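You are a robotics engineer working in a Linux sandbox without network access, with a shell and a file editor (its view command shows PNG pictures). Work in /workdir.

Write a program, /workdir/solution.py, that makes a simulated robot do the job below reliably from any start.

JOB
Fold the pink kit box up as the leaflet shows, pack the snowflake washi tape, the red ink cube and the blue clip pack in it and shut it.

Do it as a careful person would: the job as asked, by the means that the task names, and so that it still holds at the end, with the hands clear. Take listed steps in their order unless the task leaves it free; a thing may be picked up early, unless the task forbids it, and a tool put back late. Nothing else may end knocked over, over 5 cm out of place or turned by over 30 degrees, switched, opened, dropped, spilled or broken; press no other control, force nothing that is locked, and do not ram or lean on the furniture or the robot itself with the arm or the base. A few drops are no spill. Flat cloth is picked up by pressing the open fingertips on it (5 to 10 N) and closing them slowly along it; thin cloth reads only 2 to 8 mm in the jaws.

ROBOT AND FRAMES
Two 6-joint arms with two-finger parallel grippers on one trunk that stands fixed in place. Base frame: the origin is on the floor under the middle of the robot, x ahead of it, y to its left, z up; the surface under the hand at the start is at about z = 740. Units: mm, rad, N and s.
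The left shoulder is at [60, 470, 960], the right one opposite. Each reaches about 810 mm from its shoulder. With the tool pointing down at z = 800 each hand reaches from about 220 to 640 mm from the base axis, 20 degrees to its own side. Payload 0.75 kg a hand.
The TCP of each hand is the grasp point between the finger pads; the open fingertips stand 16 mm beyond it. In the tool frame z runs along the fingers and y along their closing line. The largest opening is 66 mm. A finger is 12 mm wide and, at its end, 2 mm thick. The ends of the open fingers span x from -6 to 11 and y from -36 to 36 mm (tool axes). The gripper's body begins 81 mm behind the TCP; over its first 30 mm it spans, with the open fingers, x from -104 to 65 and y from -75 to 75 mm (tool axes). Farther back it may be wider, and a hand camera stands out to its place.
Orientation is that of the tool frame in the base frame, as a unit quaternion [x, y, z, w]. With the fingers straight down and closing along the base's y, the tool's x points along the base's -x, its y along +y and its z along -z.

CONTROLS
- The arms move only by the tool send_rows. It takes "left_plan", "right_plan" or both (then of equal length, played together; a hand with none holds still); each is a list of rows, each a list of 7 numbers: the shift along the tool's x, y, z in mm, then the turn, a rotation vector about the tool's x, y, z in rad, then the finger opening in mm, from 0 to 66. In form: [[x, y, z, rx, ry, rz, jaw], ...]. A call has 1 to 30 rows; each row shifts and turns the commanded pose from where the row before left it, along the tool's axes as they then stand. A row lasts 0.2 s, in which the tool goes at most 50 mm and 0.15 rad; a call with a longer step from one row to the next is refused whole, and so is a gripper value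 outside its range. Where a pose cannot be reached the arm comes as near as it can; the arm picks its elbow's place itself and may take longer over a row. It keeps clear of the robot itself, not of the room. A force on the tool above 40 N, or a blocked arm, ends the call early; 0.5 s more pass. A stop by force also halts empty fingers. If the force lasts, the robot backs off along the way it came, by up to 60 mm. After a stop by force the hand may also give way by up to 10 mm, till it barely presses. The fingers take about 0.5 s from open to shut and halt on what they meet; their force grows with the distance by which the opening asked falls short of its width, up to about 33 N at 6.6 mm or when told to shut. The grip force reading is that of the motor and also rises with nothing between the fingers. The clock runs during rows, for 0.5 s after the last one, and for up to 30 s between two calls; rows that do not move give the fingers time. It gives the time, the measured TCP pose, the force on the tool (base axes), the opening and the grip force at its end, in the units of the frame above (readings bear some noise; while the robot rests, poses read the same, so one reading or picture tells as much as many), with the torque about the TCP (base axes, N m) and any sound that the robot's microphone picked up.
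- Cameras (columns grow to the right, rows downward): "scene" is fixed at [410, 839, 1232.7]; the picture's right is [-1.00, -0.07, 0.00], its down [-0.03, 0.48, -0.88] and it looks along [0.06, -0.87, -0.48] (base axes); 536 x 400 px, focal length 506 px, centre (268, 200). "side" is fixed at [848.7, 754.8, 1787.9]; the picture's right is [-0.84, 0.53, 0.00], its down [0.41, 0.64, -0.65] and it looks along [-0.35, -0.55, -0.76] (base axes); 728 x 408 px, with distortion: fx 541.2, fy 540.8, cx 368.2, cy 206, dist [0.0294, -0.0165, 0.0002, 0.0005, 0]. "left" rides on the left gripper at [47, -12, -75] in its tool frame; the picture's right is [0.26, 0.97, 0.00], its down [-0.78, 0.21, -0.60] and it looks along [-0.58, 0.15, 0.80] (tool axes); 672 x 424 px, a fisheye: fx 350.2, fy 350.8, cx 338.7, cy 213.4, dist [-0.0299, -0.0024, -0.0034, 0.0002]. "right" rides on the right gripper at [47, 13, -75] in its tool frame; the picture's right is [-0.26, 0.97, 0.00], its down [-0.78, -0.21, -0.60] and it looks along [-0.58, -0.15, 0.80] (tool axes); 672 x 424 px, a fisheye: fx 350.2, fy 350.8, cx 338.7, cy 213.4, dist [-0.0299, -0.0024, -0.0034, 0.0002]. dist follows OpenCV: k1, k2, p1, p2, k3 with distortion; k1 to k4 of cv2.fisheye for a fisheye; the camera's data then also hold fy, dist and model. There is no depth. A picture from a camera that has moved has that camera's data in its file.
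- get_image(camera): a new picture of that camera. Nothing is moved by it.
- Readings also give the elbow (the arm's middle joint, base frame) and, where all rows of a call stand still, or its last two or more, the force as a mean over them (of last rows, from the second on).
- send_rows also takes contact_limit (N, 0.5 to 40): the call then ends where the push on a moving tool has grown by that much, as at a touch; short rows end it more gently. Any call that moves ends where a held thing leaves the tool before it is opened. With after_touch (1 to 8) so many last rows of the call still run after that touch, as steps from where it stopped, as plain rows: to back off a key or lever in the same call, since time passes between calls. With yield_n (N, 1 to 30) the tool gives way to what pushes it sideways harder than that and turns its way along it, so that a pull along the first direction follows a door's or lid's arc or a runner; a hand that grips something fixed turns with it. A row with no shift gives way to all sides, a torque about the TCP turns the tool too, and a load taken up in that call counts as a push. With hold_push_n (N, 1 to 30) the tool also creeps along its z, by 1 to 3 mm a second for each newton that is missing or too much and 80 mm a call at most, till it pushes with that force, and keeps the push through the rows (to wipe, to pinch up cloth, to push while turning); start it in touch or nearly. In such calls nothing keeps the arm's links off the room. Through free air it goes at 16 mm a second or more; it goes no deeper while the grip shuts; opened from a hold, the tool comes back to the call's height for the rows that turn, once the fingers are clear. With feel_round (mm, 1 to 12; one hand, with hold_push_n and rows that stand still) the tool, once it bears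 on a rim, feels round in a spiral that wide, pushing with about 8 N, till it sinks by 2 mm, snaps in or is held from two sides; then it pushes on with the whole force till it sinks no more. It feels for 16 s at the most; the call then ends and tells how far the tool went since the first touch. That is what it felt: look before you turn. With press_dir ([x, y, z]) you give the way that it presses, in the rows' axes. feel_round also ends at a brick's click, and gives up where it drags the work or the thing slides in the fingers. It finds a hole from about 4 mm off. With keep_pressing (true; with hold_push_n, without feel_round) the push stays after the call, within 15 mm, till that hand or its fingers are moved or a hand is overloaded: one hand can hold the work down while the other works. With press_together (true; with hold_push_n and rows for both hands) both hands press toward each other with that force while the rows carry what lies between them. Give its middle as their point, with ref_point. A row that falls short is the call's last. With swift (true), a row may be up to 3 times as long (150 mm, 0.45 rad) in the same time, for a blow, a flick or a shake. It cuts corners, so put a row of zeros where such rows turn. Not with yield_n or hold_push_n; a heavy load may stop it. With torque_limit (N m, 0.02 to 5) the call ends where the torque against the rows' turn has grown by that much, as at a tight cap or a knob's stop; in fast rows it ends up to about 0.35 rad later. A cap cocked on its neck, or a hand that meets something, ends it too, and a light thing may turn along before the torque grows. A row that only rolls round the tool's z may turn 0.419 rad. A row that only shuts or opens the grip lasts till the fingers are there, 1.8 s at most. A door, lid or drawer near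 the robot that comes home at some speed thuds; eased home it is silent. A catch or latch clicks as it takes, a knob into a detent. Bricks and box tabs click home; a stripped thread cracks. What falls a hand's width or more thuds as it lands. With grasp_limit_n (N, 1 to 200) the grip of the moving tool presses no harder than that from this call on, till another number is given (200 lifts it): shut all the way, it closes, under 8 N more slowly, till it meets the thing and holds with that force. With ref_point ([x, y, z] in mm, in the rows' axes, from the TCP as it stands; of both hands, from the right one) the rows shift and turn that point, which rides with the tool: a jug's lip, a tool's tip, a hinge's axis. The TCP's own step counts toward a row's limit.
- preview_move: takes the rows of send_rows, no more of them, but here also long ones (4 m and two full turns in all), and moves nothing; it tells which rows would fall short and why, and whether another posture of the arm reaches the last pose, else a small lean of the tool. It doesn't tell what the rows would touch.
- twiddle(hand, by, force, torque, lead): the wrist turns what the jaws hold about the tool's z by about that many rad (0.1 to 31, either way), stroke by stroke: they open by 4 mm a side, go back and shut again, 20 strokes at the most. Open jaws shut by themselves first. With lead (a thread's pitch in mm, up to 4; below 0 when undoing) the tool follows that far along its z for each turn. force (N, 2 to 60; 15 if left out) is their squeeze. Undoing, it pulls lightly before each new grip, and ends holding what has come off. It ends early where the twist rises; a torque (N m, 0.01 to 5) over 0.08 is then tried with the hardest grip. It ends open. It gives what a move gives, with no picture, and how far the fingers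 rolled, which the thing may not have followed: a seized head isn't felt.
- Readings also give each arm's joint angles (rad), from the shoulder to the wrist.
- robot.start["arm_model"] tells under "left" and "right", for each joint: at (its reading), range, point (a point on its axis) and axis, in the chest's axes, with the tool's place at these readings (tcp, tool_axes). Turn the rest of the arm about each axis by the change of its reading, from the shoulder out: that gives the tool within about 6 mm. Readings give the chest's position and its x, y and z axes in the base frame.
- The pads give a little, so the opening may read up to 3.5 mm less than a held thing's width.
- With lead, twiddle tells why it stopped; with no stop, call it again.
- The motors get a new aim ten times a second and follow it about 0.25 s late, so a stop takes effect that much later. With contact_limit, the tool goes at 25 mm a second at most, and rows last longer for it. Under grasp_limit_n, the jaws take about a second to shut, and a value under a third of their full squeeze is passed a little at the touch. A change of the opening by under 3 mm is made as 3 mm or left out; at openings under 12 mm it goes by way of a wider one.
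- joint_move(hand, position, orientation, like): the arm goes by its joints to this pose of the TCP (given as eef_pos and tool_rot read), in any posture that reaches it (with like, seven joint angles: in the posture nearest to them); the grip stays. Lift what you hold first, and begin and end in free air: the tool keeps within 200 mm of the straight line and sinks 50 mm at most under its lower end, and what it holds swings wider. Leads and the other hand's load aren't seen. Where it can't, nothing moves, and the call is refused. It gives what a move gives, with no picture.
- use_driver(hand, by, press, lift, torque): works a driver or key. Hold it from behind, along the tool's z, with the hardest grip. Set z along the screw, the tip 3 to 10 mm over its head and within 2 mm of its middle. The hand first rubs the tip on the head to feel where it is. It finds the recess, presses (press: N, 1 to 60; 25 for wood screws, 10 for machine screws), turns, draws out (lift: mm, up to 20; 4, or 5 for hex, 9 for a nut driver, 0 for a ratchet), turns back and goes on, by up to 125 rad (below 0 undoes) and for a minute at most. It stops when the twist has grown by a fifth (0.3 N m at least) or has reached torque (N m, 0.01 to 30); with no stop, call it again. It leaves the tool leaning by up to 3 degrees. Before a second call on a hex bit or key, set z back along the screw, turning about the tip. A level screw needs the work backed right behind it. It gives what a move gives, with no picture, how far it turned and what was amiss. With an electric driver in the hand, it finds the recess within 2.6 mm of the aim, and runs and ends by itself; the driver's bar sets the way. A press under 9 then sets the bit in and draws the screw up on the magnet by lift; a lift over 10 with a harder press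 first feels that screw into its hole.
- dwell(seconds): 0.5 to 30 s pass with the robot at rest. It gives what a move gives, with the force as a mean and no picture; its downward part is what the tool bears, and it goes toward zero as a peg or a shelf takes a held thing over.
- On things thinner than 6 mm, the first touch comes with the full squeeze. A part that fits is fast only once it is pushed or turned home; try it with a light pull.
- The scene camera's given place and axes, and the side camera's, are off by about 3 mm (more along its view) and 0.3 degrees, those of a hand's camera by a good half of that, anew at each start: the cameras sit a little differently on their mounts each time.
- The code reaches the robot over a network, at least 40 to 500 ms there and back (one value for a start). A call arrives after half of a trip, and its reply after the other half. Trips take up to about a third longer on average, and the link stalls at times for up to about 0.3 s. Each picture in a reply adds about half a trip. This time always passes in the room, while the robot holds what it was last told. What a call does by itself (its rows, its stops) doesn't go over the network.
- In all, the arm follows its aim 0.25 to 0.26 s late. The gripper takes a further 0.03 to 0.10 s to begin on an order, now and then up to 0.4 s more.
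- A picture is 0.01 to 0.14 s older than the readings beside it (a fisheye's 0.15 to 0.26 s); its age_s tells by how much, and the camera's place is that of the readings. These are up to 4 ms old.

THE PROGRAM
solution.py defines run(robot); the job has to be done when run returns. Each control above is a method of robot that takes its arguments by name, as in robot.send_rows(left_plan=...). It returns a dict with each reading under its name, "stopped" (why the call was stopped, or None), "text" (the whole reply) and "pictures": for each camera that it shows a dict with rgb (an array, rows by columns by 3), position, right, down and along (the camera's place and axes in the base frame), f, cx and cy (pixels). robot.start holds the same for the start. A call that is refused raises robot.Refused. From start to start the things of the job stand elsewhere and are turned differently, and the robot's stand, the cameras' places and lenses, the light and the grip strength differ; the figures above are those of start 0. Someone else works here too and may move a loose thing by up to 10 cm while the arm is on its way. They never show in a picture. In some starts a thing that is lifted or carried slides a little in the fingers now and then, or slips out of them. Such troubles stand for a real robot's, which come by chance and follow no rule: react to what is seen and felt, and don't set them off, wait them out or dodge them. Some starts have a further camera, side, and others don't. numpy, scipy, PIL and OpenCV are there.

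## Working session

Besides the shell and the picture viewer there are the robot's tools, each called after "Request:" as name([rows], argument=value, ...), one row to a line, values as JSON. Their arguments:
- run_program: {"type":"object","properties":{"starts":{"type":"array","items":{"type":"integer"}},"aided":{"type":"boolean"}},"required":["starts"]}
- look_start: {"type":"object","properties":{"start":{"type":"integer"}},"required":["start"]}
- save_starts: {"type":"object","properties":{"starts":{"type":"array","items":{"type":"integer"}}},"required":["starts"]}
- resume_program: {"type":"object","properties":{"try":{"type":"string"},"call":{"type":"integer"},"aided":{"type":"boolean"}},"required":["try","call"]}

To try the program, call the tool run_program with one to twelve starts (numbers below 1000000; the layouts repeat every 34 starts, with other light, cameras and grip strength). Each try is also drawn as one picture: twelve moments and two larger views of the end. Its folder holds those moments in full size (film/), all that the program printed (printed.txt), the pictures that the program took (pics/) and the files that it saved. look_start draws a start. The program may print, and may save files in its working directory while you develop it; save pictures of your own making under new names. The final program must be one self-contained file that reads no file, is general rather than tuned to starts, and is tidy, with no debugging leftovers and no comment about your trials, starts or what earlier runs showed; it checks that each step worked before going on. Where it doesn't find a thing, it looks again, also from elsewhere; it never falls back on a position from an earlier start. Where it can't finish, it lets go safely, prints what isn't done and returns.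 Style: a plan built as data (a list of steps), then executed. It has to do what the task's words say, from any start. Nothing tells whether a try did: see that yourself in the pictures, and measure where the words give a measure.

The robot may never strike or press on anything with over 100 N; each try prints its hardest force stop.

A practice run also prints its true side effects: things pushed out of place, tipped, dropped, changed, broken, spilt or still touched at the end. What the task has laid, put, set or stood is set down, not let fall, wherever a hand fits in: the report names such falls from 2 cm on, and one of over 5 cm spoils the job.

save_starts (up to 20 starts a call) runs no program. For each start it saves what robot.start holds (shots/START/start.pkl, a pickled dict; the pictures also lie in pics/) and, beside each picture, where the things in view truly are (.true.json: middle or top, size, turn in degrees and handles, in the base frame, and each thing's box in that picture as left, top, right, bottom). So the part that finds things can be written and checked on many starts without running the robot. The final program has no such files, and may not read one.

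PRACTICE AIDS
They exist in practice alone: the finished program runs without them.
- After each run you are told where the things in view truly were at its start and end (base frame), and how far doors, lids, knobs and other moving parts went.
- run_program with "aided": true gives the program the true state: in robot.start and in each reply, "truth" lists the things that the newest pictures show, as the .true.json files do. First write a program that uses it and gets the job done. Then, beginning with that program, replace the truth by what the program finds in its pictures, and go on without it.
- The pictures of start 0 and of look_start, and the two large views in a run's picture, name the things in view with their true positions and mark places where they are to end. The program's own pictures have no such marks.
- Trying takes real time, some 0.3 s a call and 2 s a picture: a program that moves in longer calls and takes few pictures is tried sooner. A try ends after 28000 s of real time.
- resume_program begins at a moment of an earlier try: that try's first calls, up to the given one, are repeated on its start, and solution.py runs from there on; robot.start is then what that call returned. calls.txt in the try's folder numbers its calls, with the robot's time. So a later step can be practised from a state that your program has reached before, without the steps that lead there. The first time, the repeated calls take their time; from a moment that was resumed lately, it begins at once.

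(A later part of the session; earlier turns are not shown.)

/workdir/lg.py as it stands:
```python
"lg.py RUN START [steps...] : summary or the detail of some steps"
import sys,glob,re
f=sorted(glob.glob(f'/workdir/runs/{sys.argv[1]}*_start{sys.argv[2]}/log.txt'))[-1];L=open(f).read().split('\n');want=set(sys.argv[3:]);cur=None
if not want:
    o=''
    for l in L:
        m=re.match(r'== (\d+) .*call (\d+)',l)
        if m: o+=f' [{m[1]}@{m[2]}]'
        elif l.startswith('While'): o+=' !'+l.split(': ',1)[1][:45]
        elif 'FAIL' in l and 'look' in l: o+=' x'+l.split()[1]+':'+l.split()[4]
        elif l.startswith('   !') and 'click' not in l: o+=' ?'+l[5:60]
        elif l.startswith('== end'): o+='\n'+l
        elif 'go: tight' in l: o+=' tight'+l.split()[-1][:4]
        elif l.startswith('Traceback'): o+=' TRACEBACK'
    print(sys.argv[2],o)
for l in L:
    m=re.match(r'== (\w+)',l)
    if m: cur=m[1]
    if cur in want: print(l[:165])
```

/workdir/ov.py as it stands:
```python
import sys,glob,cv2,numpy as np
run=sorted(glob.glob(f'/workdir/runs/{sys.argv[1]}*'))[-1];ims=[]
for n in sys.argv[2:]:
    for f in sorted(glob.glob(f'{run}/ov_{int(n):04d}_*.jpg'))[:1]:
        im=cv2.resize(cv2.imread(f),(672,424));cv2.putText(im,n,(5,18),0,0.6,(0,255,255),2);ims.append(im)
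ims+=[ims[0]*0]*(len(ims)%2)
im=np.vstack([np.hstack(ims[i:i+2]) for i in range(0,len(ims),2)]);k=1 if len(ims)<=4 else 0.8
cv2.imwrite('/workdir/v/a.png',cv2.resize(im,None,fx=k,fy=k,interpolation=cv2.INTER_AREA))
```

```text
start 7: the program ran to its end; ended at 1426 s after 590 calls; force stops 0; side effects: none; picture: runs/050_start7/film.png
truly, at the start (base frame, mm): pink kit box middle [376.0, 136.0, 741.0], turned -69.0 degrees; snowflake washi tape middle [422.0, -199.0, 757.0], turned -147.0 degrees; pink kit box inside top [378.0, 136.0, 743.0], turned -69.0 degrees; red ink cube middle [392.0, -126.0, 757.0], turned 21.0 degrees; blue clip pack middle [386.0, -48.0, 757.0], turned 7.0 degrees; goods board middle [399.0, -125.0, 744.0], turned 13.0 degrees; pink kit box front wall middle [292.0, 104.0, 741.0], turned to -0.0 degrees (shut 90.0, open 0.0); pink kit box wall top middle [267.0, 95.0, 741.0], turned to -0.0 degrees (shut 90.0, open 0.0); pink kit box left side middle [341.0, 230.0, 741.0], turned to -0.0 degrees (shut 90.0, open 0.0); pink kit box left front ear middle [255.0, 197.0, 741.0], turned to -0.0 degrees (shut 90.0, open 0.0); pink kit box inner wall middle [242.0, 85.0, 741.0], turned to 0.0 degrees (shut 90.0, open 0.0); pink kit box right side middle [412.0, 42.0, 741.0], turned to -0.0 degrees (shut 90.0, open 0.0); pink kit box right front ear middle [325.0, 10.0, 741.0], turned to -0.0 degrees (shut 90.0, open 0.0); pink kit box back wall middle [461.0, 167.0, 741.0], turned to -0.0 degrees (shut 90.0, open 0.0); pink kit box left back ear middle [425.0, 261.0, 741.0], turned to 0.0 degrees (shut 90.0, open 0.0); pink kit box right back ear middle [495.0, 74.0, 741.0], turned to 0.0 degrees (shut 90.0,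 open 0.0)
truly, at the end (base frame, mm): pink kit box middle [347.0, 100.0, 741.0], turned 1.0 degrees; snowflake washi tape middle [304.0, 100.0, 752.0], turned -87.0 degrees; pink kit box inside top [347.0, 101.0, 743.0], turned 1.0 degrees; red ink cube middle [347.0, 106.0, 752.0], turned 2.0 degrees; blue clip pack middle [385.0, 102.0, 752.0], turned -90.0 degrees; pink kit box back wall middle [346.0, 167.0, 765.0], turned to 87.3 degrees (shut 90.0, open 0.0); pink kit box left back ear middle [296.0, 162.0, 765.0], turned to 89.4 degrees (shut 90.0, open 0.0); pink kit box right back ear middle [396.0, 164.0, 765.0], turned to 89.4 degrees (shut 90.0, open 0.0); pink kit box lid middle [347.0, 107.0, 788.0], turned to 93.5 degrees (shut 90.0, open 0.0); pink kit box left lid wing middle [275.0, 103.0, 770.0], turned to 89.9 degrees (shut 90.0, open 0.0); pink kit box left side middle [271.0, 98.0, 765.0], turned to 89.7 degrees (shut 90.0, open 0.0); goods board middle [396.0, -124.0, 744.0], turned 10.0 degrees; pink kit box right lid wing middle [419.0, 106.0, 770.0], turned to 90.0 degrees (shut 90.0, open 0.0); pink kit box right side middle [424.0, 101.0, 765.0], turned to 89.7 degrees (shut 90.0, open 0.0); pink kit box wall top middle [349.0, 36.0, 788.0], turned to 93.3 degrees (shut 90.0, open 0.0); pink kit box lid flap middle [348.0, 44.0, 768.0], turned to 86.1 degrees (shut 90.0, open 0.0)
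truly, parts that move: pink kit box front wall turns from 90 (shut) to 0 (open) degrees: -0 at the start, -2.8 to 91 on the way, 89.4 at the end; pink kit box wall top turns from 90 (shut) to 0 (open) degrees: -0 at the start, -1.1 to 98.2 on the way, 93.3 at the end; pink kit box left side turns from 90 (shut) to 0 (open) degrees: -0 at the start, -0 to 143 on the way, 89.7 at the end; pink kit box left front ear turns from 90 (shut) to 0 (open) degrees: -0 at the start, -19.3 to 145.9 on the way, 89.6 at the end; pink kit box inner wall turns from 90 (shut) to 0 (open) degrees: 0 at the start, -0.7 to 105.6 on the way, 85.8 at the end; pink kit box right side turns from 90 (shut) to 0 (open) degrees: -0 at the start, -0 to 139 on the way, 89.7 at the end; pink kit box right front ear turns from 90 (shut) to 0 (open) degrees: -0 at the start, -9.4 to 145.7 on the way, 89.6 at the end; pink kit box back wall turns from 90 (shut) to 0 (open) degrees: -0 at the start, -3.3 to 90.6 on the way, 87.3 at the end
The box is folded, packed and shut.

start 8: the program ran to its end; ended at 1242 s after 553 calls; force stops 0; side effects: none; picture: runs/050_start8/film.png
truly, at the start (base frame, mm): pink kit box middle [445.0, 199.0, 741.0], turned 0.0 degrees; snowflake washi tape middle [363.0, -59.0, 757.0], turned 48.0 degrees; pink kit box inside top [445.0, 201.0, 743.0], turned 0.0 degrees; red ink cube middle [411.0, -122.0, 757.0], turned -144.0 degrees; blue clip pack middle [437.0, -197.0, 757.0], turned -158.0 degrees; goods board middle [404.0, -126.0, 744.0], turned -152.0 degrees; pink kit box left front ear middle [345.0, 107.0, 741.0], turned to -0.0 degrees (shut 90.0, open 0.0); pink kit box left side middle [345.0, 199.0, 741.0], turned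 to -0.0 degrees (shut 90.0, open 0.0); pink kit box front wall middle [445.0, 109.0, 741.0], turned to -0.0 degrees (shut 90.0, open 0.0); pink kit box wall top middle [445.0, 82.0, 741.0], turned to -0.0 degrees (shut 90.0, open 0.0); pink kit box inner wall middle [445.0, 56.0, 741.0], turned to 0.0 degrees (shut 90.0, open 0.0); pink kit box left back ear middle [345.0, 289.0, 741.0], turned to 0.0 degrees (shut 90.0, open 0.0); pink kit box back wall middle [445.0, 290.0, 741.0], turned to -0.0 degrees (shut 90.0, open 0.0); pink kit box right front ear middle [545.0, 107.0, 741.0], turned to -0.0 degrees (shut 90.0, open 0.0); pink kit box right side middle [545.0, 199.0, 741.0], turned to -0.0 degrees (shut 90.0, open 0.0); pink kit box left lid wing middle [356.0, 378.0, 741.0], turned to 0.0 degrees (shut 90.0, open 0.0)
truly, at the end (base frame, mm): pink kit box middle [340.0, 103.0, 741.0], turned 1.0 degrees; snowflake washi tape middle [299.0, 104.0, 752.0], turned 58.0 degrees; pink kit box inside top [340.0, 105.0, 743.0], turned 1.0 degrees; red ink cube middle [344.0, 107.0, 752.0], turned -88.0 degrees; blue clip pack middle [385.0, 108.0, 752.0], turned -89.0 degrees; pink kit box back wall middle [339.0, 171.0, 765.0], turned to 87.2 degrees (shut 90.0, open 0.0); pink kit box left back ear middle [289.0, 166.0, 765.0], turned to 89.4 degrees (shut 90.0, open 0.0); pink kit box right back ear middle [389.0, 168.0, 765.0], turned to 89.4 degrees (shut 90.0, open 0.0); pink kit box lid middle [340.0, 111.0, 789.0], turned to 92.0 degrees (shut 90.0, open 0.0); pink kit box left lid wing middle [268.0, 106.0, 772.0], turned to 88.4 degrees (shut 90.0, open 0.0); pink kit box left side middle [264.0, 102.0, 765.0], turned to 89.3 degrees (shut 90.0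, open 0.0); pink kit box right lid wing middle [412.0, 109.0, 772.0], turned to 89.8 degrees (shut 90.0, open 0.0); goods board middle [401.0, -126.0, 744.0], turned -140.0 degrees; pink kit box right side middle [417.0, 105.0, 765.0], turned to 89.3 degrees (shut 90.0, open 0.0); pink kit box wall top middle [342.0, 40.0, 789.0], turned to 87.4 degrees (shut 90.0, open 0.0); pink kit box lid flap middle [342.0, 48.0, 771.0], turned to 87.5 degrees (shut 90.0, open 0.0)
truly, parts that move: pink kit box left front ear turns from 90 (shut) to 0 (open) degrees: -0 at the start, -22.4 to 145.5 on the way, 89.6 at the end; pink kit box left side turns from 90 (shut) to 0 (open) degrees: -0 at the start, -0 to 144.2 on the way, 89.3 at the end; pink kit box front wall turns from 90 (shut) to 0 (open) degrees: -0 at the start, -2.4 to 90.9 on the way, 89.4 at the end; pink kit box wall top turns from 90 (shut) to 0 (open) degrees: -0 at the start, -1 to 91.7 on the way, 87.4 at the end; pink kit box inner wall turns from 90 (shut) to 0 (open) degrees: 0 at the start, -0.7 to 109.3 on the way, 91.7 at the end; pink kit box left back ear turns from 90 (shut) to 0 (open) degrees: 0 at the start, -22.4 to 145.7 on the way, 89.4 at the end; pink kit box back wall turns from 90 (shut) to 0 (open) degrees: -0 at the start, -2.4 to 90.6 on the way, 87.2 at the end; pink kit box right front ear turns from 90 (shut) to 0 (open) degrees: -0 at the start, -4.5 to 147.5 on the way, 89.6 at the end
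The box is folded, packed and shut.

start 9: the program ran to its end; ended at 1432 s after 644 calls; force stops 0; side effects: kb board was pushed out of place; picture: runs/050_start9/film.png
truly, at the start (base frame, mm): pink kit box middle [387.0, 214.0, 741.0], turned -103.0 degrees; snowflake washi tape middle [306.0, -140.0, 757.0], turned 156.0 degrees; pink kit box inside top [388.0, 214.0, 743.0], turned -103.0 degrees; red ink cube middle [351.0, -75.0, 757.0], turned -36.0 degrees; blue clip pack middle [414.0, -27.0, 757.0], turned -50.0 degrees; pink kit box left side middle [409.0, 312.0, 741.0], turned to -0.0 degrees (shut 90.0, open 0.0); pink kit box back wall middle [474.0, 194.0, 741.0], turned to -0.0 degrees (shut 90.0, open 0.0); pink kit box left back ear middle [496.0, 291.0, 741.0], turned to 0.0 degrees (shut 90.0, open 0.0); pink kit box front wall middle [299.0, 234.0, 741.0], turned to -0.0 degrees (shut 90.0, open 0.0); pink kit box left front ear middle [319.0, 332.0, 741.0], turned to -0.0 degrees (shut 90.0, open 0.0); pink kit box right side middle [364.0, 116.0, 741.0], turned to -0.0 degrees (shut 90.0, open 0.0); pink kit box wall top middle [272.0, 240.0, 741.0], turned to -0.0 degrees (shut 90.0, open 0.0); pink kit box right back ear middle [451.0, 96.0, 741.0], turned to 0.0 degrees (shut 90.0, open 0.0); pink kit box lid middle [557.0, 174.0, 741.0], turned to -0.0 degrees (shut 90.0, open 0.0); pink kit box inner wall middle [247.0, 246.0, 741.0], turned to 0.0 degrees (shut 90.0, open 0.0); pink kit box left lid wing middle [580.0, 261.0, 741.0], turned to 0.0 degrees (shut 90.0, open 0.0)
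truly, at the end (base frame, mm): pink kit box middle [337.0, 142.0, 741.0], turned 2.0 degrees; pink kit box inside top [337.0, 144.0, 743.0], turned 2.0 degrees; pink kit box back wall middle [335.0, 210.0, 765.0], turned to 87.4 degrees (shut 90.0, open 0.0); goods board middle [422.0, -244.0, 744.0], turned -58.0 degrees; pink kit box lid middle [337.0, 149.0, 787.0], turned to 94.4 degrees (shut 90.0, open 0.0); pink kit box left lid wing middle [265.0, 145.0, 769.0], turned to 89.5 degrees (shut 90.0, open 0.0); pink kit box left side middle [260.0, 140.0, 765.0], turned to 89.5 degrees (shut 90.0, open 0.0); pink kit box right side middle [414.0, 144.0, 765.0], turned to 89.5 degrees (shut 90.0, open 0.0); pink kit box wall top middle [339.0, 79.0, 788.0], turned to 91.8 degrees (shut 90.0, open 0.0); pink kit box lid flap middle [339.0, 87.0, 766.0], turned to 85.2 degrees (shut 90.0, open 0.0); pink kit box inner wall middle [339.0, 82.0, 765.0], turned to 87.3 degrees (shut 90.0, open 0.0); pink kit box front wall middle [339.0, 75.0, 765.0], turned to 89.4 degrees (shut 90.0, open 0.0)
truly, parts that move: pink kit box left side turns from 90 (shut) to 0 (open) degrees: -0 at the start, -0 to 142.6 on the way, 89.5 at the end; pink kit box back wall turns from 90 (shut) to 0 (open) degrees: -0 at the start, -2.7 to 90.6 on the way, 87.4 at the end; pink kit box left back ear turns from 90 (shut) to 0 (open) degrees: 0 at the start, -18 to 146.1 on the way, 89.4 at the end; pink kit box front wall turns from 90 (shut) to 0 (open) degrees: -0 at the start, -2.1 to 91.1 on the way, 89.4 at the end; pink kit box left front ear turns from 90 (shut) to 0 (open) degrees: -0 at the start, -18 to 145.9 on the way, 89.6 at the end; pink kit box right side turns from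 90 (shut) to 0 (open) degrees: -0 at the start, -0.1 to 138.6 on the way, 89.5 at the end; pink kit box wall top turns from 90 (shut) to 0 (open) degrees: -0 at the start, -1 to 97.4 on the way, 91.8 at the end; pink kit box right back ear turns from 90 (shut) to 0 (open) degrees: 0 at the start, -8.4 to 146.1 on the way, 89.4 at the end
Not done: slide the board back

start 11: the program ran to its end; ended at 1431 s after 553 calls; force stops 0; side effects: none; picture: runs/050_start11/film.png
truly, at the start (base frame, mm): pink kit box middle [384.0, 164.0, 741.0], turned -56.0 degrees; snowflake washi tape middle [371.0, -228.0, 757.0], turned -163.0 degrees; pink kit box inside top [386.0, 165.0, 743.0], turned -56.0 degrees; red ink cube middle [362.0, -150.0, 757.0], turned 5.0 degrees; blue clip pack middle [378.0, -73.0, 757.0], turned -9.0 degrees; goods board middle [370.0, -150.0, 744.0], turned -3.0 degrees; pink kit box right front ear middle [363.0, 29.0, 741.0], turned to -0.0 degrees (shut 90.0, open 0.0); pink kit box right side middle [440.0, 80.0, 741.0], turned to -0.0 degrees (shut 90.0, open 0.0); pink kit box front wall middle [309.0, 114.0, 741.0], turned to -0.0 degrees (shut 90.0, open 0.0); pink kit box wall top middle [287.0, 99.0, 741.0], turned to -0.0 degrees (shut 90.0, open 0.0); pink kit box left front ear middle [252.0, 196.0, 741.0], turned to -0.0 degrees (shut 90.0, open 0.0); pink kit box inner wall middle [265.0, 84.0, 741.0], turned to 0.0 degrees (shut 90.0, open 0.0); pink kit box left side middle [328.0, 247.0, 741.0], turned to -0.0 degrees (shut 90.0, open 0.0); pink kit box back wall middle [459.0, 214.0, 741.0], turned to -0.0 degrees (shut 90.0, open 0.0); pink kit box right back ear middle [514.0, 130.0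, 741.0], turned to 0.0 degrees (shut 90.0, open 0.0); pink kit box left back ear middle [403.0, 297.0, 741.0], turned to 0.0 degrees (shut 90.0, open 0.0)
truly, at the end (base frame, mm): pink kit box middle [334.0, 60.0, 741.0], turned 1.0 degrees; snowflake washi tape middle [288.0, 61.0, 752.0], turned -168.0 degrees; pink kit box inside top [334.0, 61.0, 743.0], turned 1.0 degrees; red ink cube middle [333.0, 63.0, 752.0], turned 2.0 degrees; blue clip pack middle [373.0, 66.0, 752.0], turned 91.0 degrees; goods board middle [366.0, -154.0, 744.0], turned -11.0 degrees; pink kit box back wall middle [332.0, 127.0, 765.0], turned to 87.3 degrees (shut 90.0, open 0.0); pink kit box left back ear middle [282.0, 122.0, 765.0], turned to 89.4 degrees (shut 90.0, open 0.0); pink kit box right back ear middle [383.0, 124.0, 765.0], turned to 89.4 degrees (shut 90.0, open 0.0); pink kit box lid middle [333.0, 67.0, 788.0], turned to 93.0 degrees (shut 90.0, open 0.0); pink kit box left lid wing middle [261.0, 63.0, 771.0], turned to 88.1 degrees (shut 90.0, open 0.0); pink kit box left side middle [257.0, 58.0, 765.0], turned to 89.5 degrees (shut 90.0, open 0.0); pink kit box right lid wing middle [406.0, 65.0, 771.0], turned to 89.6 degrees (shut 90.0, open 0.0); pink kit box right side middle [410.0, 61.0, 765.0], turned to 89.5 degrees (shut 90.0, open 0.0)
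truly, parts that move: pink kit box right front ear turns from 90 (shut) to 0 (open) degrees: -0 at the start, -5.4 to 146.3 on the way, 89.6 at the end; pink kit box right side turns from 90 (shut) to 0 (open) degrees: -0 at the start, -0 to 137.1 on the way, 89.5 at the end; pink kit box front wall turns from 90 (shut) to 0 (open) degrees: -0 at the start, -2.2 to 90.9 on the way, 89.4 at the end; pink kit box wall top turns from 90 (shut) to 0 (open) degrees: -0 at the start, -1 to 97.3 on the way, 92 at the end; pink kit box left front ear turns from 90 (shut) to 0 (open) degrees: -0 at the start, -19.9 to 146.3 on the way, 89.6 at the end; pink kit box inner wall turns from 90 (shut) to 0 (open) degrees: 0 at the start, -0.4 to 110.2 on the way, 87.1 at the end; pink kit box left side turns from 90 (shut) to 0 (open) degrees: -0 at the start, -0 to 143.2 on the way, 89.5 at the end; pink kit box back wall turns from 90 (shut) to 0 (open) degrees: -0 at the start, -4.4 to 90.6 on the way, 87.3 at the end
The box is folded, packed and shut.

start 12: the program ran to its end; ended at 1323 s after 540 calls; force stops 0; side effects: none; picture: runs/050_start12/film.png
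truly, at the start (base frame, mm): pink kit box middle [406.0, 151.0, 741.0], turned -40.0 degrees; snowflake washi tape middle [481.0, -84.0, 757.0], turned -29.0 degrees; pink kit box inside top [407.0, 152.0, 743.0], turned -40.0 degrees; red ink cube middle [430.0, -144.0, 757.0], turned 139.0 degrees; blue clip pack middle [363.0, -186.0, 757.0], turned 125.0 degrees; pink kit box front wall middle [348.0, 81.0, 741.0], turned to -0.0 degrees (shut 90.0, open 0.0); pink kit box left front ear middle [270.0, 144.0, 741.0], turned to -0.0 degrees (shut 90.0, open 0.0); pink kit box wall top middle [331.0, 61.0, 741.0], turned to -0.0 degrees (shut 90.0, open 0.0); pink kit box left side middle [329.0, 215.0, 741.0], turned to -0.0 degrees (shut 90.0, open 0.0); pink kit box inner wall middle [314.0, 40.0, 741.0], turned to 0.0 degrees (shut 90.0, open 0.0); goods board middle [425.0, -138.0, 744.0], turned 131.0 degrees; pink kit box right front ear middle [423.0, 16.0, 741.0], turned to -0.0 degrees (shut 90.0, open 0.0); pink kit box right side middle [483.0, 87.0, 741.0], turned to -0.0 degrees (shut 90.0, open 0.0); pink kit box left back ear middle [386.0, 284.0, 741.0], turned to 0.0 degrees (shut 90.0, open 0.0); pink kit box back wall middle [463.0, 220.0, 741.0], turned to -0.0 degrees (shut 90.0, open 0.0); pink kit box right back ear middle [540.0, 156.0, 741.0], turned to 0.0 degrees (shut 90.0, open 0.0)
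truly, at the end (base frame, mm): pink kit box middle [327.0, 81.0, 741.0], turned 1.0 degrees; pink kit box inside top [327.0, 83.0, 743.0], turned 1.0 degrees; pink kit box back wall middle [326.0, 149.0, 765.0], turned to 87.2 degrees (shut 90.0, open 0.0); pink kit box left back ear middle [276.0, 144.0, 765.0], turned to 89.4 degrees (shut 90.0, open 0.0); pink kit box right back ear middle [376.0, 145.0, 765.0], turned to 89.4 degrees (shut 90.0, open 0.0); pink kit box lid middle [327.0, 88.0, 789.0], turned to 92.3 degrees (shut 90.0, open 0.0); pink kit box left lid wing middle [254.0, 84.0, 771.0], turned to 88.7 degrees (shut 90.0, open 0.0); goods board middle [425.0, -138.0, 744.0], turned 131.0 degrees; pink kit box left side middle [250.0, 80.0, 765.0], turned to 89.6 degrees (shut 90.0, open 0.0); pink kit box right lid wing middle [399.0, 86.0, 771.0], turned to 89.5 degrees (shut 90.0, open 0.0); pink kit box right side middle [403.0, 82.0, 765.0], turned to 89.6 degrees (shut 90.0, open 0.0); pink kit box wall top middle [328.0, 17.0, 788.0], turned to 92.6 degrees (shut 90.0, open 0.0); pink kit box lid flap middle [328.0, 26.0, 770.0], turned to 87.2 degrees (shut 90.0, open 0.0); pink kit box inner wall middle [328.0, 21.0, 765.0], turned to 86.5 degrees (shut 90.0, open 0.0)
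truly, parts that move: pink kit box front wall turns from 90 (shut) to 0 (open) degrees: -0 at the start, -0.8 to 91 on the way, 89.4 at the end; pink kit box left front ear turns from 90 (shut) to 0 (open) degrees: -0 at the start, -19.5 to 145.9 on the way, 89.6 at the end; pink kit box wall top turns from 90 (shut) to 0 (open) degrees: -0 at the start, -1.1 to 97.5 on the way, 92.6 at the end; pink kit box left side turns from 90 (shut) to 0 (open) degrees: -0 at the start, -0 to 143.1 on the way, 89.6 at the end; pink kit box inner wall turns from 90 (shut) to 0 (open) degrees: 0 at the start, -0.7 to 105.3 on the way, 86.5 at the end; pink kit box right front ear turns from 90 (shut) to 0 (open) degrees: -0 at the start, -6.3 to 145.5 on the way, 89.6 at the end; pink kit box right side turns from 90 (shut) to 0 (open) degrees: -0 at the start, -0 to 137.6 on the way, 89.6 at the end; pink kit box left back ear turns from 90 (shut) to 0 (open) degrees: 0 at the start, -19.4 to 145.8 on the way, 89.4 at the end
The box is folded, packed and shut.

start 14: the program ran to its end; ended at 1311 s after 587 calls; force stops 0; side effects: none; picture: runs/050_start14/film.png
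truly, at the start (base frame, mm): pink kit box middle [406.0, 180.0, 741.0], turned -28.0 degrees; snowflake washi tape middle [451.0, -68.0, 757.0], turned -65.0 degrees; pink kit box inside top [406.0, 181.0, 743.0], turned -28.0 degrees; red ink cube middle [374.0, -88.0, 757.0], turned 103.0 degrees; blue clip pack middle [296.0, -82.0, 757.0], turned 89.0 degrees; pink kit box left front ear middle [274.0, 146.0, 741.0], turned to -0.0 degrees (shut 90.0, open 0.0); pink kit box front wall middle [363.0, 100.0, 741.0], turned to -0.0 degrees (shut 90.0, open 0.0); pink kit box left side middle [317.0, 227.0, 741.0], turned to -0.0 degrees (shut 90.0, open 0.0); pink kit box wall top middle [350.0, 77.0, 741.0], turned to -0.0 degrees (shut 90.0, open 0.0); pink kit box inner wall middle [338.0, 53.0, 741.0], turned to 0.0 degrees (shut 90.0, open 0.0); pink kit box left back ear middle [360.0, 306.0, 741.0], turned to 0.0 degrees (shut 90.0, open 0.0); pink kit box right front ear middle [450.0, 51.0, 741.0], turned to -0.0 degrees (shut 90.0, open 0.0); pink kit box back wall middle [448.0, 259.0, 741.0], turned to -0.0 degrees (shut 90.0, open 0.0); pink kit box right side middle [494.0, 132.0, 741.0], turned to -0.0 degrees (shut 90.0, open 0.0); goods board middle [374.0, -80.0, 744.0], turned 95.0 degrees; pink kit box right back ear middle [536.0, 211.0, 741.0], turned to 0.0 degrees (shut 90.0, open 0.0)
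truly, at the end (base frame, mm): pink kit box middle [340.0, 83.0, 741.0], turned 2.0 degrees; snowflake washi tape middle [296.0, 83.0, 752.0], turned -64.0 degrees; pink kit box inside top [340.0, 84.0, 743.0], turned 2.0 degrees; red ink cube middle [346.0, 84.0, 752.0], turned 93.0 degrees; blue clip pack middle [387.0, 88.0, 752.0], turned 92.0 degrees; pink kit box back wall middle [338.0, 150.0, 765.0], turned to 87.3 degrees (shut 90.0, open 0.0); pink kit box left back ear middle [288.0, 144.0, 765.0], turned to 89.4 degrees (shut 90.0, open 0.0); pink kit box right back ear middle [388.0, 148.0, 765.0], turned to 89.4 degrees (shut 90.0, open 0.0); pink kit box lid middle [340.0, 90.0, 788.0], turned to 93.0 degrees (shut 90.0, open 0.0); pink kit box left lid wing middle [267.0, 84.0, 771.0], turned to 87.6 degrees (shut 90.0, open 0.0); pink kit box left side middle [264.0, 80.0, 765.0], turned to 89.3 degrees (shut 90.0, open 0.0); pink kit box right lid wing middle [412.0, 89.0, 771.0], turned to 89.5 degrees (shut 90.0, open 0.0); pink kit box right side middle [417.0, 85.0, 765.0], turned to 89.3 degrees (shut 90.0, open 0.0); goods board middle [373.0, -80.0, 744.0], turned 97.0 degrees; pink kit box wall top middle [342.0, 19.0, 789.0], turned to 89.7 degrees (shut 90.0, open 0.0); pink kit box lid flap middle [342.0, 27.0, 769.0], turned to 86.5 degrees (shut 90.0, open 0.0)
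truly, parts that move: pink kit box left front ear turns from 90 (shut) to 0 (open) degrees: -0 at the start, -20.2 to 145.9 on the way, 89.6 at the end; pink kit box front wall turns from 90 (shut) to 0 (open) degrees: -0 at the start, -2.5 to 90.6 on the way, 89.4 at the end; pink kit box left side turns from 90 (shut) to 0 (open) degrees: -0 at the start, -0 to 143.4 on the way, 89.3 at the end; pink kit box wall top turns from 90 (shut) to 0 (open) degrees: -0 at the start, -1.1 to 93.6 on the way, 89.7 at the end; pink kit box inner wall turns from 90 (shut) to 0 (open) degrees: 0 at the start, -1 to 109.1 on the way, 89.5 at the end; pink kit box left back ear turns from 90 (shut) to 0 (open) degrees: 0 at the start, -20.2 to 145.7 on the way, 89.4 at the end; pink kit box right front ear turns from 90 (shut) to 0 (open) degrees: -0 at the start, -8.5 to 146.5 on the way, 89.6 at the end; pink kit box back wall turns from 90 (shut) to 0 (open) degrees: -0 at the start, -0.8 to 90.6 on the way, 87.3 at the end
The box is folded, packed and shut.

start 33: the program ran to its end; ended at 1714 s after 649 calls; force stops 1, the hardest at 42 N; side effects: kb board was pushed out of place; picture: runs/050_start33/film.png
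truly, at the start (base frame, mm): pink kit box middle [430.0, 293.0, 741.0], turned -99.0 degrees; snowflake washi tape middle [507.0, 57.0, 757.0], turned -8.0 degrees; pink kit box inside top [431.0, 293.0, 743.0], turned -99.0 degrees; red ink cube middle [481.0, -18.0, 757.0], turned 160.0 degrees; blue clip pack middle [434.0, -81.0, 757.0], turned 146.0 degrees; goods board middle [474.0, -14.0, 744.0], turned 152.0 degrees; pink kit box front wall middle [340.0, 307.0, 741.0], turned to -0.0 degrees (shut 90.0, open 0.0); pink kit box wall top middle [314.0, 311.0, 741.0], turned to -0.0 degrees (shut 90.0, open 0.0); pink kit box inner wall middle [288.0, 315.0, 741.0], turned to 0.0 degrees (shut 90.0, open 0.0); pink kit box left front ear middle [354.0, 406.0, 741.0], turned to -0.0 degrees (shut 90.0, open 0.0); pink kit box left side middle [445.0, 392.0, 741.0], turned to -0.0 degrees (shut 90.0, open 0.0); pink kit box right front ear middle [323.0, 209.0, 741.0], turned to -0.0 degrees (shut 90.0, open 0.0); pink kit box right side middle [414.0, 194.0, 741.0], turned to -0.0 degrees (shut 90.0, open 0.0); pink kit box back wall middle [519.0, 279.0, 741.0], turned to -0.0 degrees (shut 90.0, open 0.0); pink kit box left back ear middle [534.0, 378.0, 741.0], turned to 0.0 degrees (shut 90.0, open 0.0); pink kit box right back ear middle [503.0, 181.0, 741.0], turned to 0.0 degrees (shut 90.0, open 0.0)
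truly, at the end (base frame, mm): pink kit box middle [359.0, 12.0, 741.0], turned -1.0 degrees; snowflake washi tape middle [305.0, 13.0, 752.0], turned 14.0 degrees; pink kit box inside top [360.0, 13.0, 743.0], turned -1.0 degrees; red ink cube middle [493.0, -379.0, 757.0], turned 172.0 degrees; blue clip pack middle [452.0, -447.0, 757.0], turned 157.0 degrees; pink kit box lid flap middle [361.0, 178.0, 885.0], turned to 55.7 degrees (shut 90.0, open 0.0); goods board middle [480.0, -379.0, 744.0], turned 165.0 degrees; pink kit box left lid wing middle [289.0, 140.0, 828.0], turned to 91.2 degrees (shut 90.0, open 0.0); pink kit box lid middle [361.0, 152.0, 816.0], turned to 29.5 degrees (shut 90.0, open 0.0); pink kit box right lid wing middle [433.0, 138.0, 828.0], turned to 90.5 degrees (shut 90.0, open 0.0); pink kit box back wall middle [360.0, 99.0, 753.0], turned to 28.3 degrees (shut 90.0, open 0.0); pink kit box left back ear middle [310.0, 77.0, 765.0], turned to 85.8 degrees (shut 90.0, open 0.0); pink kit box wall top middle [359.0, -52.0, 789.0], turned to 88.7 degrees (shut 90.0, open 0.0); pink kit box right back ear middle [411.0, 76.0, 765.0], turned to 85.5 degrees (shut 90.0, open 0.0); pink kit box front wall middle [359.0, -55.0, 765.0], turned to 89.4 degrees (shut 90.0, open 0.0); pink kit box inner wall middle [359.0, -48.0, 765.0], turned to 90.4 degrees (shut 90.0, open 0.0)
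truly, parts that move: pink kit box front wall turns from 90 (shut) to 0 (open) degrees: -0 at the start, -3.8 to 90.6 on the way, 89.4 at the end; pink kit box wall top turns from 90 (shut) to 0 (open) degrees: -0 at the start, -1 to 90.7 on the way, 88.7 at the end; pink kit box inner wall turns from 90 (shut) to 0 (open) degrees: 0 at the start, -0.5 to 108.8 on the way, 90.4 at the end; pink kit box left front ear turns from 90 (shut) to 0 (open) degrees: -0 at the start, -21 to 145.9 on the way, 89.6 at the end; pink kit box left side turns from 90 (shut) to 0 (open) degrees: -0 at the start, -0 to 143.6 on the way, 89.8 at the end; pink kit box right front ear turns from 90 (shut) to 0 (open) degrees: -0 at the start, -6 to 144.9 on the way, 89.6 at the end; pink kit box right side turns from 90 (shut) to 0 (open) degrees: -0 at the start, -0 to 137.4 on the way, 89.3 at the end; pink kit box back wall turns from 90 (shut) to 0 (open) degrees: -0 at the start, -3.7 to 90.6 on the way, 28.3 at the end
Not done: pack the washi tape; pack the ink cube; pack the clip pack;
```

```bash
cd /workdir; for s in 4 5 6 7 8 9 11 12 14 33; do python lg.py 050 $s | head -1 | sed -E 's/ \[[0-9]+@[0-9]+\]( \[[0-9]+@[0-9]+\])* (\[[0-9]+@[0-9]+\])/ .. \2/g; s/stopped in row [0-9]+ \((right|left) hand\): the held thing left /slip/g' | cut -c1-900; done; python lg.py 050 4 21 22 23
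```

```text
4  .. [14@292] ?302 slip .. [26@531]
5  .. [17@397] x400:11/67 x402:170/289 !the box is not where it was x415:12/69 x423:11/61 [18@433] x444:68/119 x452:49/103 [19@465] x468:42/85 x476:39/82 x486:114/193 .. [24@564] x594:0/54 x596:155/319 !the box is not where it was x607:107/309 x609:48/97 x615:15/48 x623:13/48 x652:71/136 x654:76/189 !the box is not where it was x663:84/143 x665:70/149 x667:67/179 x673:76/138 x675:71/165 !the box is not where it was x684:83/149 x686:55/146 x688:62/163 x694:68/133 x696:67/167 !the box is not where it was x705:91/158 x707:68/152 x709:61/171 x715:72/130 x717:57/139 !the box is not where it was
6  .. [14@287] ?299 slip .. [23@473] x484:50/85 !the box is not where it was .. [26@558]
7  .. [21@450] !the washi tape does not lie in its slot .. [26@578]
8  .. [14@276] ?288 slip .. [26@541]
9  .. [14@331] ?342 slip .. [26@582] !the fingertips did not land where they should !the fingertips did not land where they should x613:130/223 !the fingertips did not land where they should x630:129/224 !the fingertips did not land where they should
11  .. [14@275] ?287 slip .. [26@534]
12  .. [14@279] ?290 slip .. [26@528]
14  .. [14@277] ?289 slip .. [23@486] x496:49/82 !the box is not where it was .. [26@575]
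33  .. [1@21] ?39 stops so far: 1, the hardest at 42 N | stopped in ro !the move was stopped: stopped in row 6 (right [2@69] x76:19/256 x78:8/195 .. [14@337] ?348 stops so far: 1, the hardest at 42 N | stopped in r .. [21@480] !the washi tape does not lie in its slot x522:35/112 !the box is not where it was x554:32/121 !the box is not where it was x583:33/131 !the box is not where it was x612:45/124 !the box is not where it was x641:35/121 !the box is not where it was
== 21 pack the washi tape: call 434 t 1044 real 1152
438 carry_tra:1210 r 339,60,1  |@4,-67,32 e 4,-3,1 F 1,-0,7 o8.5
439 carry_tra:1212 r 352,11,3 z2 t1 bw=34 |@19,-115,36 e 3,-3,4 F 0,1,0 o8.5
   look 442 right ok 132/124 s1 [ 0.3 -0.3 -1.2] 
   spot 444 right washi tape ok 0.38/0.91 [ -2.   -0.5 -12. ] [347, -269, 757]
   plan 16 [np.float64(1.5707963267948966), 66.0, 1, 0]
   spot 446 right washi tape ok 0.41/0.98 [ -1.   -0.5 -12. ] [347, -269, 757]
449 pick:1756 r 353,11,3 wt=88 |@-20,-280,13 e -3,-1,-1 F -0,0,3 o39.8
450 pick:1757 r 353,11,3  |@-18,-279,68 e -2,1,-2 F -2,-0,-1 o39.8
451 move_to_s:1788 r 353,11,3  |@-39,-1,70 e 4,-3,0 F -3,-4,1 o39.8
   look 452 right ok 64/99 s3 [ 4.1 -0.2 -1.1] 
453 set_down:1768 r 353,11,3  |@-37,2,26 e 6,-0,2 F -1,1,1 o39.8
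454 set_down:1769 r 353,11,3  |@-37,2,10 e 6,-0,1 F -0,0,1 o39.8
455 set_down:1770 r 353,11,3  |@-38,0,8 e 5,-2,-1 F -1,-2,0 o49.6
456 set_down:1772 r 353,11,3  |@-38,3,71 e 5,1,1 F -0,1,-2 o49.6
   spot 458 right washi tape ok 0.38/0.99 [  2.    0.4 -15. ] [320, 10, 752]
458 -> done 353,11,3 
== 22 pack the ink cube: call 458 t 1087 real 1189
   spot 460 right ink cube ok 0.76/0.94 [  0.   -1.5 270.4] [350, -350, 757]
   plan 16 [np.float64(3.141592653589793), 66.0, -1, 0]
   spot 462 right ink cube ok 0.77/0.97 [ -2.   -1.5 267. ] [350, -350, 757]
465 pick:1756 r 353,11,3  |@-24,-359,13 e -3,3,-1 F -0,1,5 o33.7
466 pick:1757 r 353,11,3  |@-23,-358,69 e -2,4,-1 F -1,-0,-2 o33.7
467 move_to_s:1788 r 353,11,3  |@7,3,73 e 4,1,3 F -4,-5,0 o33.7
   look 468 right ok 69/85 s1 [ 2.  -0.7 -0.3] 
469 set_down:1768 r 353,11,3  |@8,2,28 e 5,0,4 F 0,0,1 o33.7
470 set_down:1769 r 353,11,3  |@8,1,12 e 5,-1,3 F -0,-0,1 o33.7
471 set_down:1770 r 353,11,3  |@8,1,9 e 5,-1,0 F 0,1,1 o41.1
472 set_down:1772 r 353,11,3  |@9,3,74 e 6,1,4 F 0,-0,-2 o41.1
   re-anchor [  4.2 -12.4  40.1   5.5 -23.8   7.8]
   spot 474 right ink cube ok 0.42/0.80 [ -0.1  -1.6 180.4] [364, 13, 752]
474 -> done 353,11,3 
== 23 pack the clip pack: call 474 t 1118 real 1217
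   spot 476 right clip pack ok 0.45/0.84 [-2.  -1.5 -1. ] [327, -423, 757]
   plan 12 [np.float64(0.0), 66.0, -1, 0]
   spot 478 right clip pack ok 0.68/0.93 [-2.  -0.5 -1. ] [327, -423, 757]
481 pick:1756 r 353,11,3  |@-55,-430,10 e -5,2,-4 F 1,-2,9 o18.4
482 pick:1757 r 353,11,3  |@-59,-430,64 e -9,2,-6 F -1,0,-2 o18.4
483 move_to_s:1788 r 353,11,3  |@43,-0,70 e -1,-2,-0 F -5,-6,-0 o18.4
   look 484 right ok 86/107 s1 [ 1.1 -0.4 -0.9] 
485 set_down:1768 r 353,11,3  |@44,-0,23 e -0,-2,-1 F -0,0,1 o18.4
486 set_down:1769 r 353,11,3  |@43,-1,7 e -1,-3,-2 F -2,-3,1 o18.4
487 set_down:1770 r 353,11,3  |@43,-2,6 e -1,-4,-3 F -3,-4,1 o57.5
488 set_down:1772 r 353,11,3  |@45,1,71 e 1,-1,1 F -1,-1,-1 o57.5
   spot 490 right clip pack ok 0.53/0.69 [-17.   -1.8 -86.7] [397, 12, 768]
490 -> done 353,11,3 
```

```bash
cd /workdir; python ov.py 050_start4 478 484 490 531; python lg.py 050 7 21 | cut -c1-130; python lg.py 050 33 21 | head -42 | cut -c1-130; grep -h "pick:1756" runs/049*/log.txt runs/050*/log.txt | sed 's/.*|//' | awk '{printf "%s e%s F%s %s; ", $1,$3,$5,$6}'
```

```text
== 21 pack the washi tape: call 450 t 1136 real 1222
454 carry_tra:1210 r 346,66,1 bw=32 |@1,-61,31 e 1,2,-1 F 3,4,6 o8.6
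455 carry_tra:1212 r 358,16,2  |@13,-111,31 e -1,2,-0 F 1,3,6 o8.6
   look 458 right ok 128/132 s1 [-6.9  2.2  0.1] 
   spot 460 right washi tape ok 0.36/0.92 [ -3.    2.4 151. ] [418, -412, 757]
   plan 15 [np.float64(0.5235987755982988), 66.0, 1, 0]
   spot 462 right washi tape ok 0.39/0.97 [ -2.    1.4 151. ] [418, -412, 757]
465 pick:1756 r 358,15,2  |@49,-430,12 e -0,-0,-2 F 0,0,4 o40.9
466 pick:1757 r 358,15,2  |@48,-431,69 e -1,-1,-1 F -0,-1,-1 o40.9
467 move_to_s:1788 r 358,15,2  |@-46,2,73 e -3,0,3 F -2,-4,-1 o40.9
   look 468 right ok 114/135 s1 [-6.3  1.8  0.5] 
469 set_down:1768 r 358,15,2  |@-47,2,25 e -4,0,1 F 1,-0,1 o40.9
470 set_down:1769 r 358,15,2  |@-48,1,8 e -5,-1,-1 F -1,-2,1 o40.9
471 set_down:1770 r 358,15,2  |@-47,1,7 e -4,-1,-2 F -1,1,1 o48.5
472 set_down:1772 r 358,15,2  |@-46,3,70 e -3,1,-0 F -0,-0,-2 o48.5
   spot 474 right washi tape ok 0.36/0.98 [-6.4  0.9 89. ] [310, 14, 752]
While trying to pack the washi tape: the washi tape does not lie in its slot
   look 479 scene ok 198/220 s2 [4.6 4.3 0.2] 
   look 479 side ok 295/365 s0 [3.7 3.7 0.3] 
   look 481 left ok 214/286 s7 [-5.4  2.6  0.5] 
   spot 484 right washi tape ok 0.31/0.94 [-5.4  0.9 89. ] [310, 14, 752]
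   plan 15 [np.float64(1.5707963267948966), 51, 1, 0]
   spot 486 right washi tape ok 0.36/0.97 [-5.4  0.9 89. ] [310, 14, 752]
489 pick:1756 r 358,15,2  |@-49,-2,6 e -0,-1,-3 F -0,-1,3 o40.9
490 pick:1757 r 358,15,2  |@-49,-3,69 e -1,-2,-1 F -1,0,-2 o40.9
491 move_to_s:1788 r 358,15,2  |@-45,2,70 e -2,-0,-0 F -2,-5,1 o40.9
   look 492 right ok 101/125 s0 [-6.1  1.5  0.3] 
493 set_down:1768 r 358,15,2  |@-42,2,25 e 1,-0,1 F -0,0,1 o40.9
494 set_down:1769 r 358,15,2  |@-42,1,8 e 1,-1,-1 F 0,-1,0 o40.9
495 set_down:1770 r 358,15,2  |@-41,1,7 e 2,-1,-2 F 1,-2,2 o48.5
496 set_down:1772 r 358,15,2  |@-41,1,68 e 2,-1,-2 F 0,-0,-3 o48.5
   spot 498 right washi tape ok 0.37/0.98 [-6.1  0.8 86. ] [315, 14, 752]
498 -> done 358,15,2 
== 21 pack the washi tape: call 480 t 1284 real 1346
484 carry_tra:1210 r 343,62,-1 iw=91 |@-0,-63,31 e -0,-0,-1 F -0,-3,2 o8.6
485 carry_tra:1212 r 354,16,2  |@15,-109,31 e -2,2,-1 F 3,3,6 o8.6
   look 488 right ok 137/139 s0 [-2.1 -1.5  0.1] 
   spot 490 right washi tape ok 0.42/0.95 [-4.   0.7 -3. ] [498, -298, 757]
   plan 16 [np.float64(1.5707963267948966), 66.0, 1, 0]
   spot 492 right washi tape ok 0.45/0.91 [-1.  -2.3 -3. ] [498, -298, 757]
495 pick:1756 r 354,16,2 wt=89 |@136,-323,8 e 2,-3,2 F -1,-0,8 o40.7
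496 pick:1757 r 354,16,2  |@135,-324,68 e 1,-4,-2 F -0,1,-2 o40.7
497 move_to_s:1788 r 354,16,2  |@-46,3,69 e -3,1,-1 F -3,-4,0 o40.7
   look 498 right ok 108/123 s0 [-3.1 -1.3 -0.1] 
499 set_down:1768 r 354,16,2  |@-43,3,24 e -0,1,0 F 1,0,0 o40.7
500 set_down:1769 r 354,16,2  |@-44,3,8 e -1,1,-1 F -0,-0,1 o40.7
501 set_down:1770 r 354,16,2  |@-44,2,7 e -1,0,-2 F 1,2,-0 o49.3
502 set_down:1772 r 354,16,2  |@-44,4,69 e -1,2,-1 F 1,-1,-2 o49.3
   spot 504 right washi tape ok 0.39/0.99 [-2.1  0.3 -6. ] [303, 15, 752]
While trying to pack the washi tape: the washi tape does not lie in its slot
   look 509 scene ok 336/376 s0 [1.1 2.1 0.2] 
   look 509 side ok 113/156 s1 [0.6 1.  0.3] 
   look 511 left ok 229/270 s1 [-0.1 -1.1  0.2] 
   spot 514 right washi tape ok 0.33/0.93 [-2.1  0.3 -6. ] [303, 15, 752]
   plan 14 [np.float64(0.0), 66.0, 1, 0]
   spot 516 right washi tape ok 0.39/1.00 [-2.1  0.3 -6. ] [303, 15, 752]
519 pick:1756 r 359,13,0  |@-53,4,4 e 0,1,-5 F -1,1,3 o43.6
520 pick:1757 r 359,9,-2 z63 t1  |@-53,1,67 e 0,-1,-3 F 0,-0,-3 o43.6
521 move_to_s:1788 r 314,70,91 z63 t1  |@-45,1,68 e -2,-1,-2 F -3,-4,-1 o43.6
   look 522 right FAIL 35/112 s2 [ 39.9 -55.1 -88.8] 
While trying to pack the washi tape: the box is not where it was
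523 back_off:1805 r 314,70,91 z63 t1  |@-44,1,68 e -1,-1,-2 F -3,-3,-0 o43.2
524 set_down:1768 r 360,10,-1 z18 t1  |@-52,2,23 e 1,-0,-1 F 1,1,1 o43.2
525 set_down:1769 r 358,8,-1 z2 t1  |@-54,1,7 e -1,-2,-2 F 0,-2,2 o43.2
526 set_down:1770 r 358,8,-2  |@-54,1,6 e -1,-2,-3 F -0,-1,1 o65.9
527 set_down:1772 r 358,8,-2  |@-54,3,70 e -1,0,0 F 1,0,-2 o65.9
   look 536 scene ok 320/354 s0 [0.7 3.7 0.5] 
   look 536 side ok 159/192 s1 [0.  2.2 0.6] 
   look 538 left ok 252/287 s1 [ 0.2 -0.3  0.5] 
   spot 540 scene washi tape FAIL 0.02/0.32 None [304, 12, 752]
   spot 541 side washi tape FAIL 0.00/0.04 None [304, 12, 752]
   spot 544 right washi tape ok 0.18/0.78 [ -4.   0. -10.] [304, 12, 752]
   spot 546 right washi tape ok 0.25/0.84 [ -4.   0. -10.] [304, 12, 752]
   plan 14 [np.float64(0.0), 66.0, 1, 0]
   spot 548 right washi tape ok 0.37/1.00 [ -3.   0. -10.] [304, 12, 752]
@2,-416,14 e-1,-0,-0 F-0,0,4 o40.0; @8,-339,13 e-1,-3,-1 F-1,-0,2 o33.5; @33,-263,13 e2,-1,-1 F0,1,6 o49.3; @128,-294,12 e-1,-0,-2 F0,-1,2 o40.8; @73,-352,12 e-0,0,-2 F2,1,7 o33.5; @1,-393,12 e-2,-1,-1 F-1,-2,4 o49.4; @83,-274,12 e-1,1,-2 F1,1,4 o40.7; @8,-297,12 e-2,-1,-2 F-1,0,3 o33.4; @-76,-293,11 e-2,-3,-2 F1,-1,1 o49.4; @-77,-284,12 e-2,0,-1 F0,-0,4 o49.4; @136,-323,8 e2,-3,2 F-1,-0,8 o40.7; @-53,4,4 e0,1,-5 F-1,1,3 o43.6; @-57,1,4 e-0,-2,-5 F-1,-0,4 o42.8; @-59,1,6 e-1,-0,-3 F-0,1,3 o42.8; @-57,-2,4 e0,-3,-5 F-1,-2,3 o42.5; @-58,-1,6 e-1,-1,-3 F-2,-2,3 o42.5; @-20,-280,13 e-3,-1,-1 F-0,0,3 o39.8; @-24,-359,13 e-3,3,-1 F-0,1,5 o33.7; @-55,-430,10 e-5,2,-4 F1,-2,9 o18.4; @-52,-407,13 e-0,1,-1 F1,-1,3 o40.8; @-67,-333,13 e1,-3,-1 F-0,-0,4 o33.5; @-66,-256,13 e-0,-2,0 F0,0,4 o49.4; @25,-270,14 e0,-1,-0 F1,1,5 o40.2; @-13,-344,13 e-4,0,-1 F-1,-1,2 o33.6; @-66,-405,12 e-2,-2,-1 F2,-0,8 o49.4; @-65,-393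,13 e-2,0,0 F-1,0,3 o49.3; @49,-430,12 e-0,-0,-2 F0,0,4 o40.9; @-49,-2,6 e-0,-1,-3 F-0,-1,3 o40.9; @28,-385,14 e-0,-1,-0 F-0,-0,3 o33.6; @23,-273,12 e-0,1,-1 F0,1,5 o49.4; @-25,-305,12 e-4,-0,-2 F-2,-0,2 o40.8; @33,-363,13 e-2,0,-1 F0,0,3 o33.6; @65,-435,10 e-2,1,-3 F1,1,6 o49.3; @-3,-299,7 e-1,2,1 F-2,0,12 o40.3; @57,-242,6 e-0,2,0 F1,1,7 o33.4; @130,-211,7 e-1,3,2 F-0,1,7 o49.4; 
```

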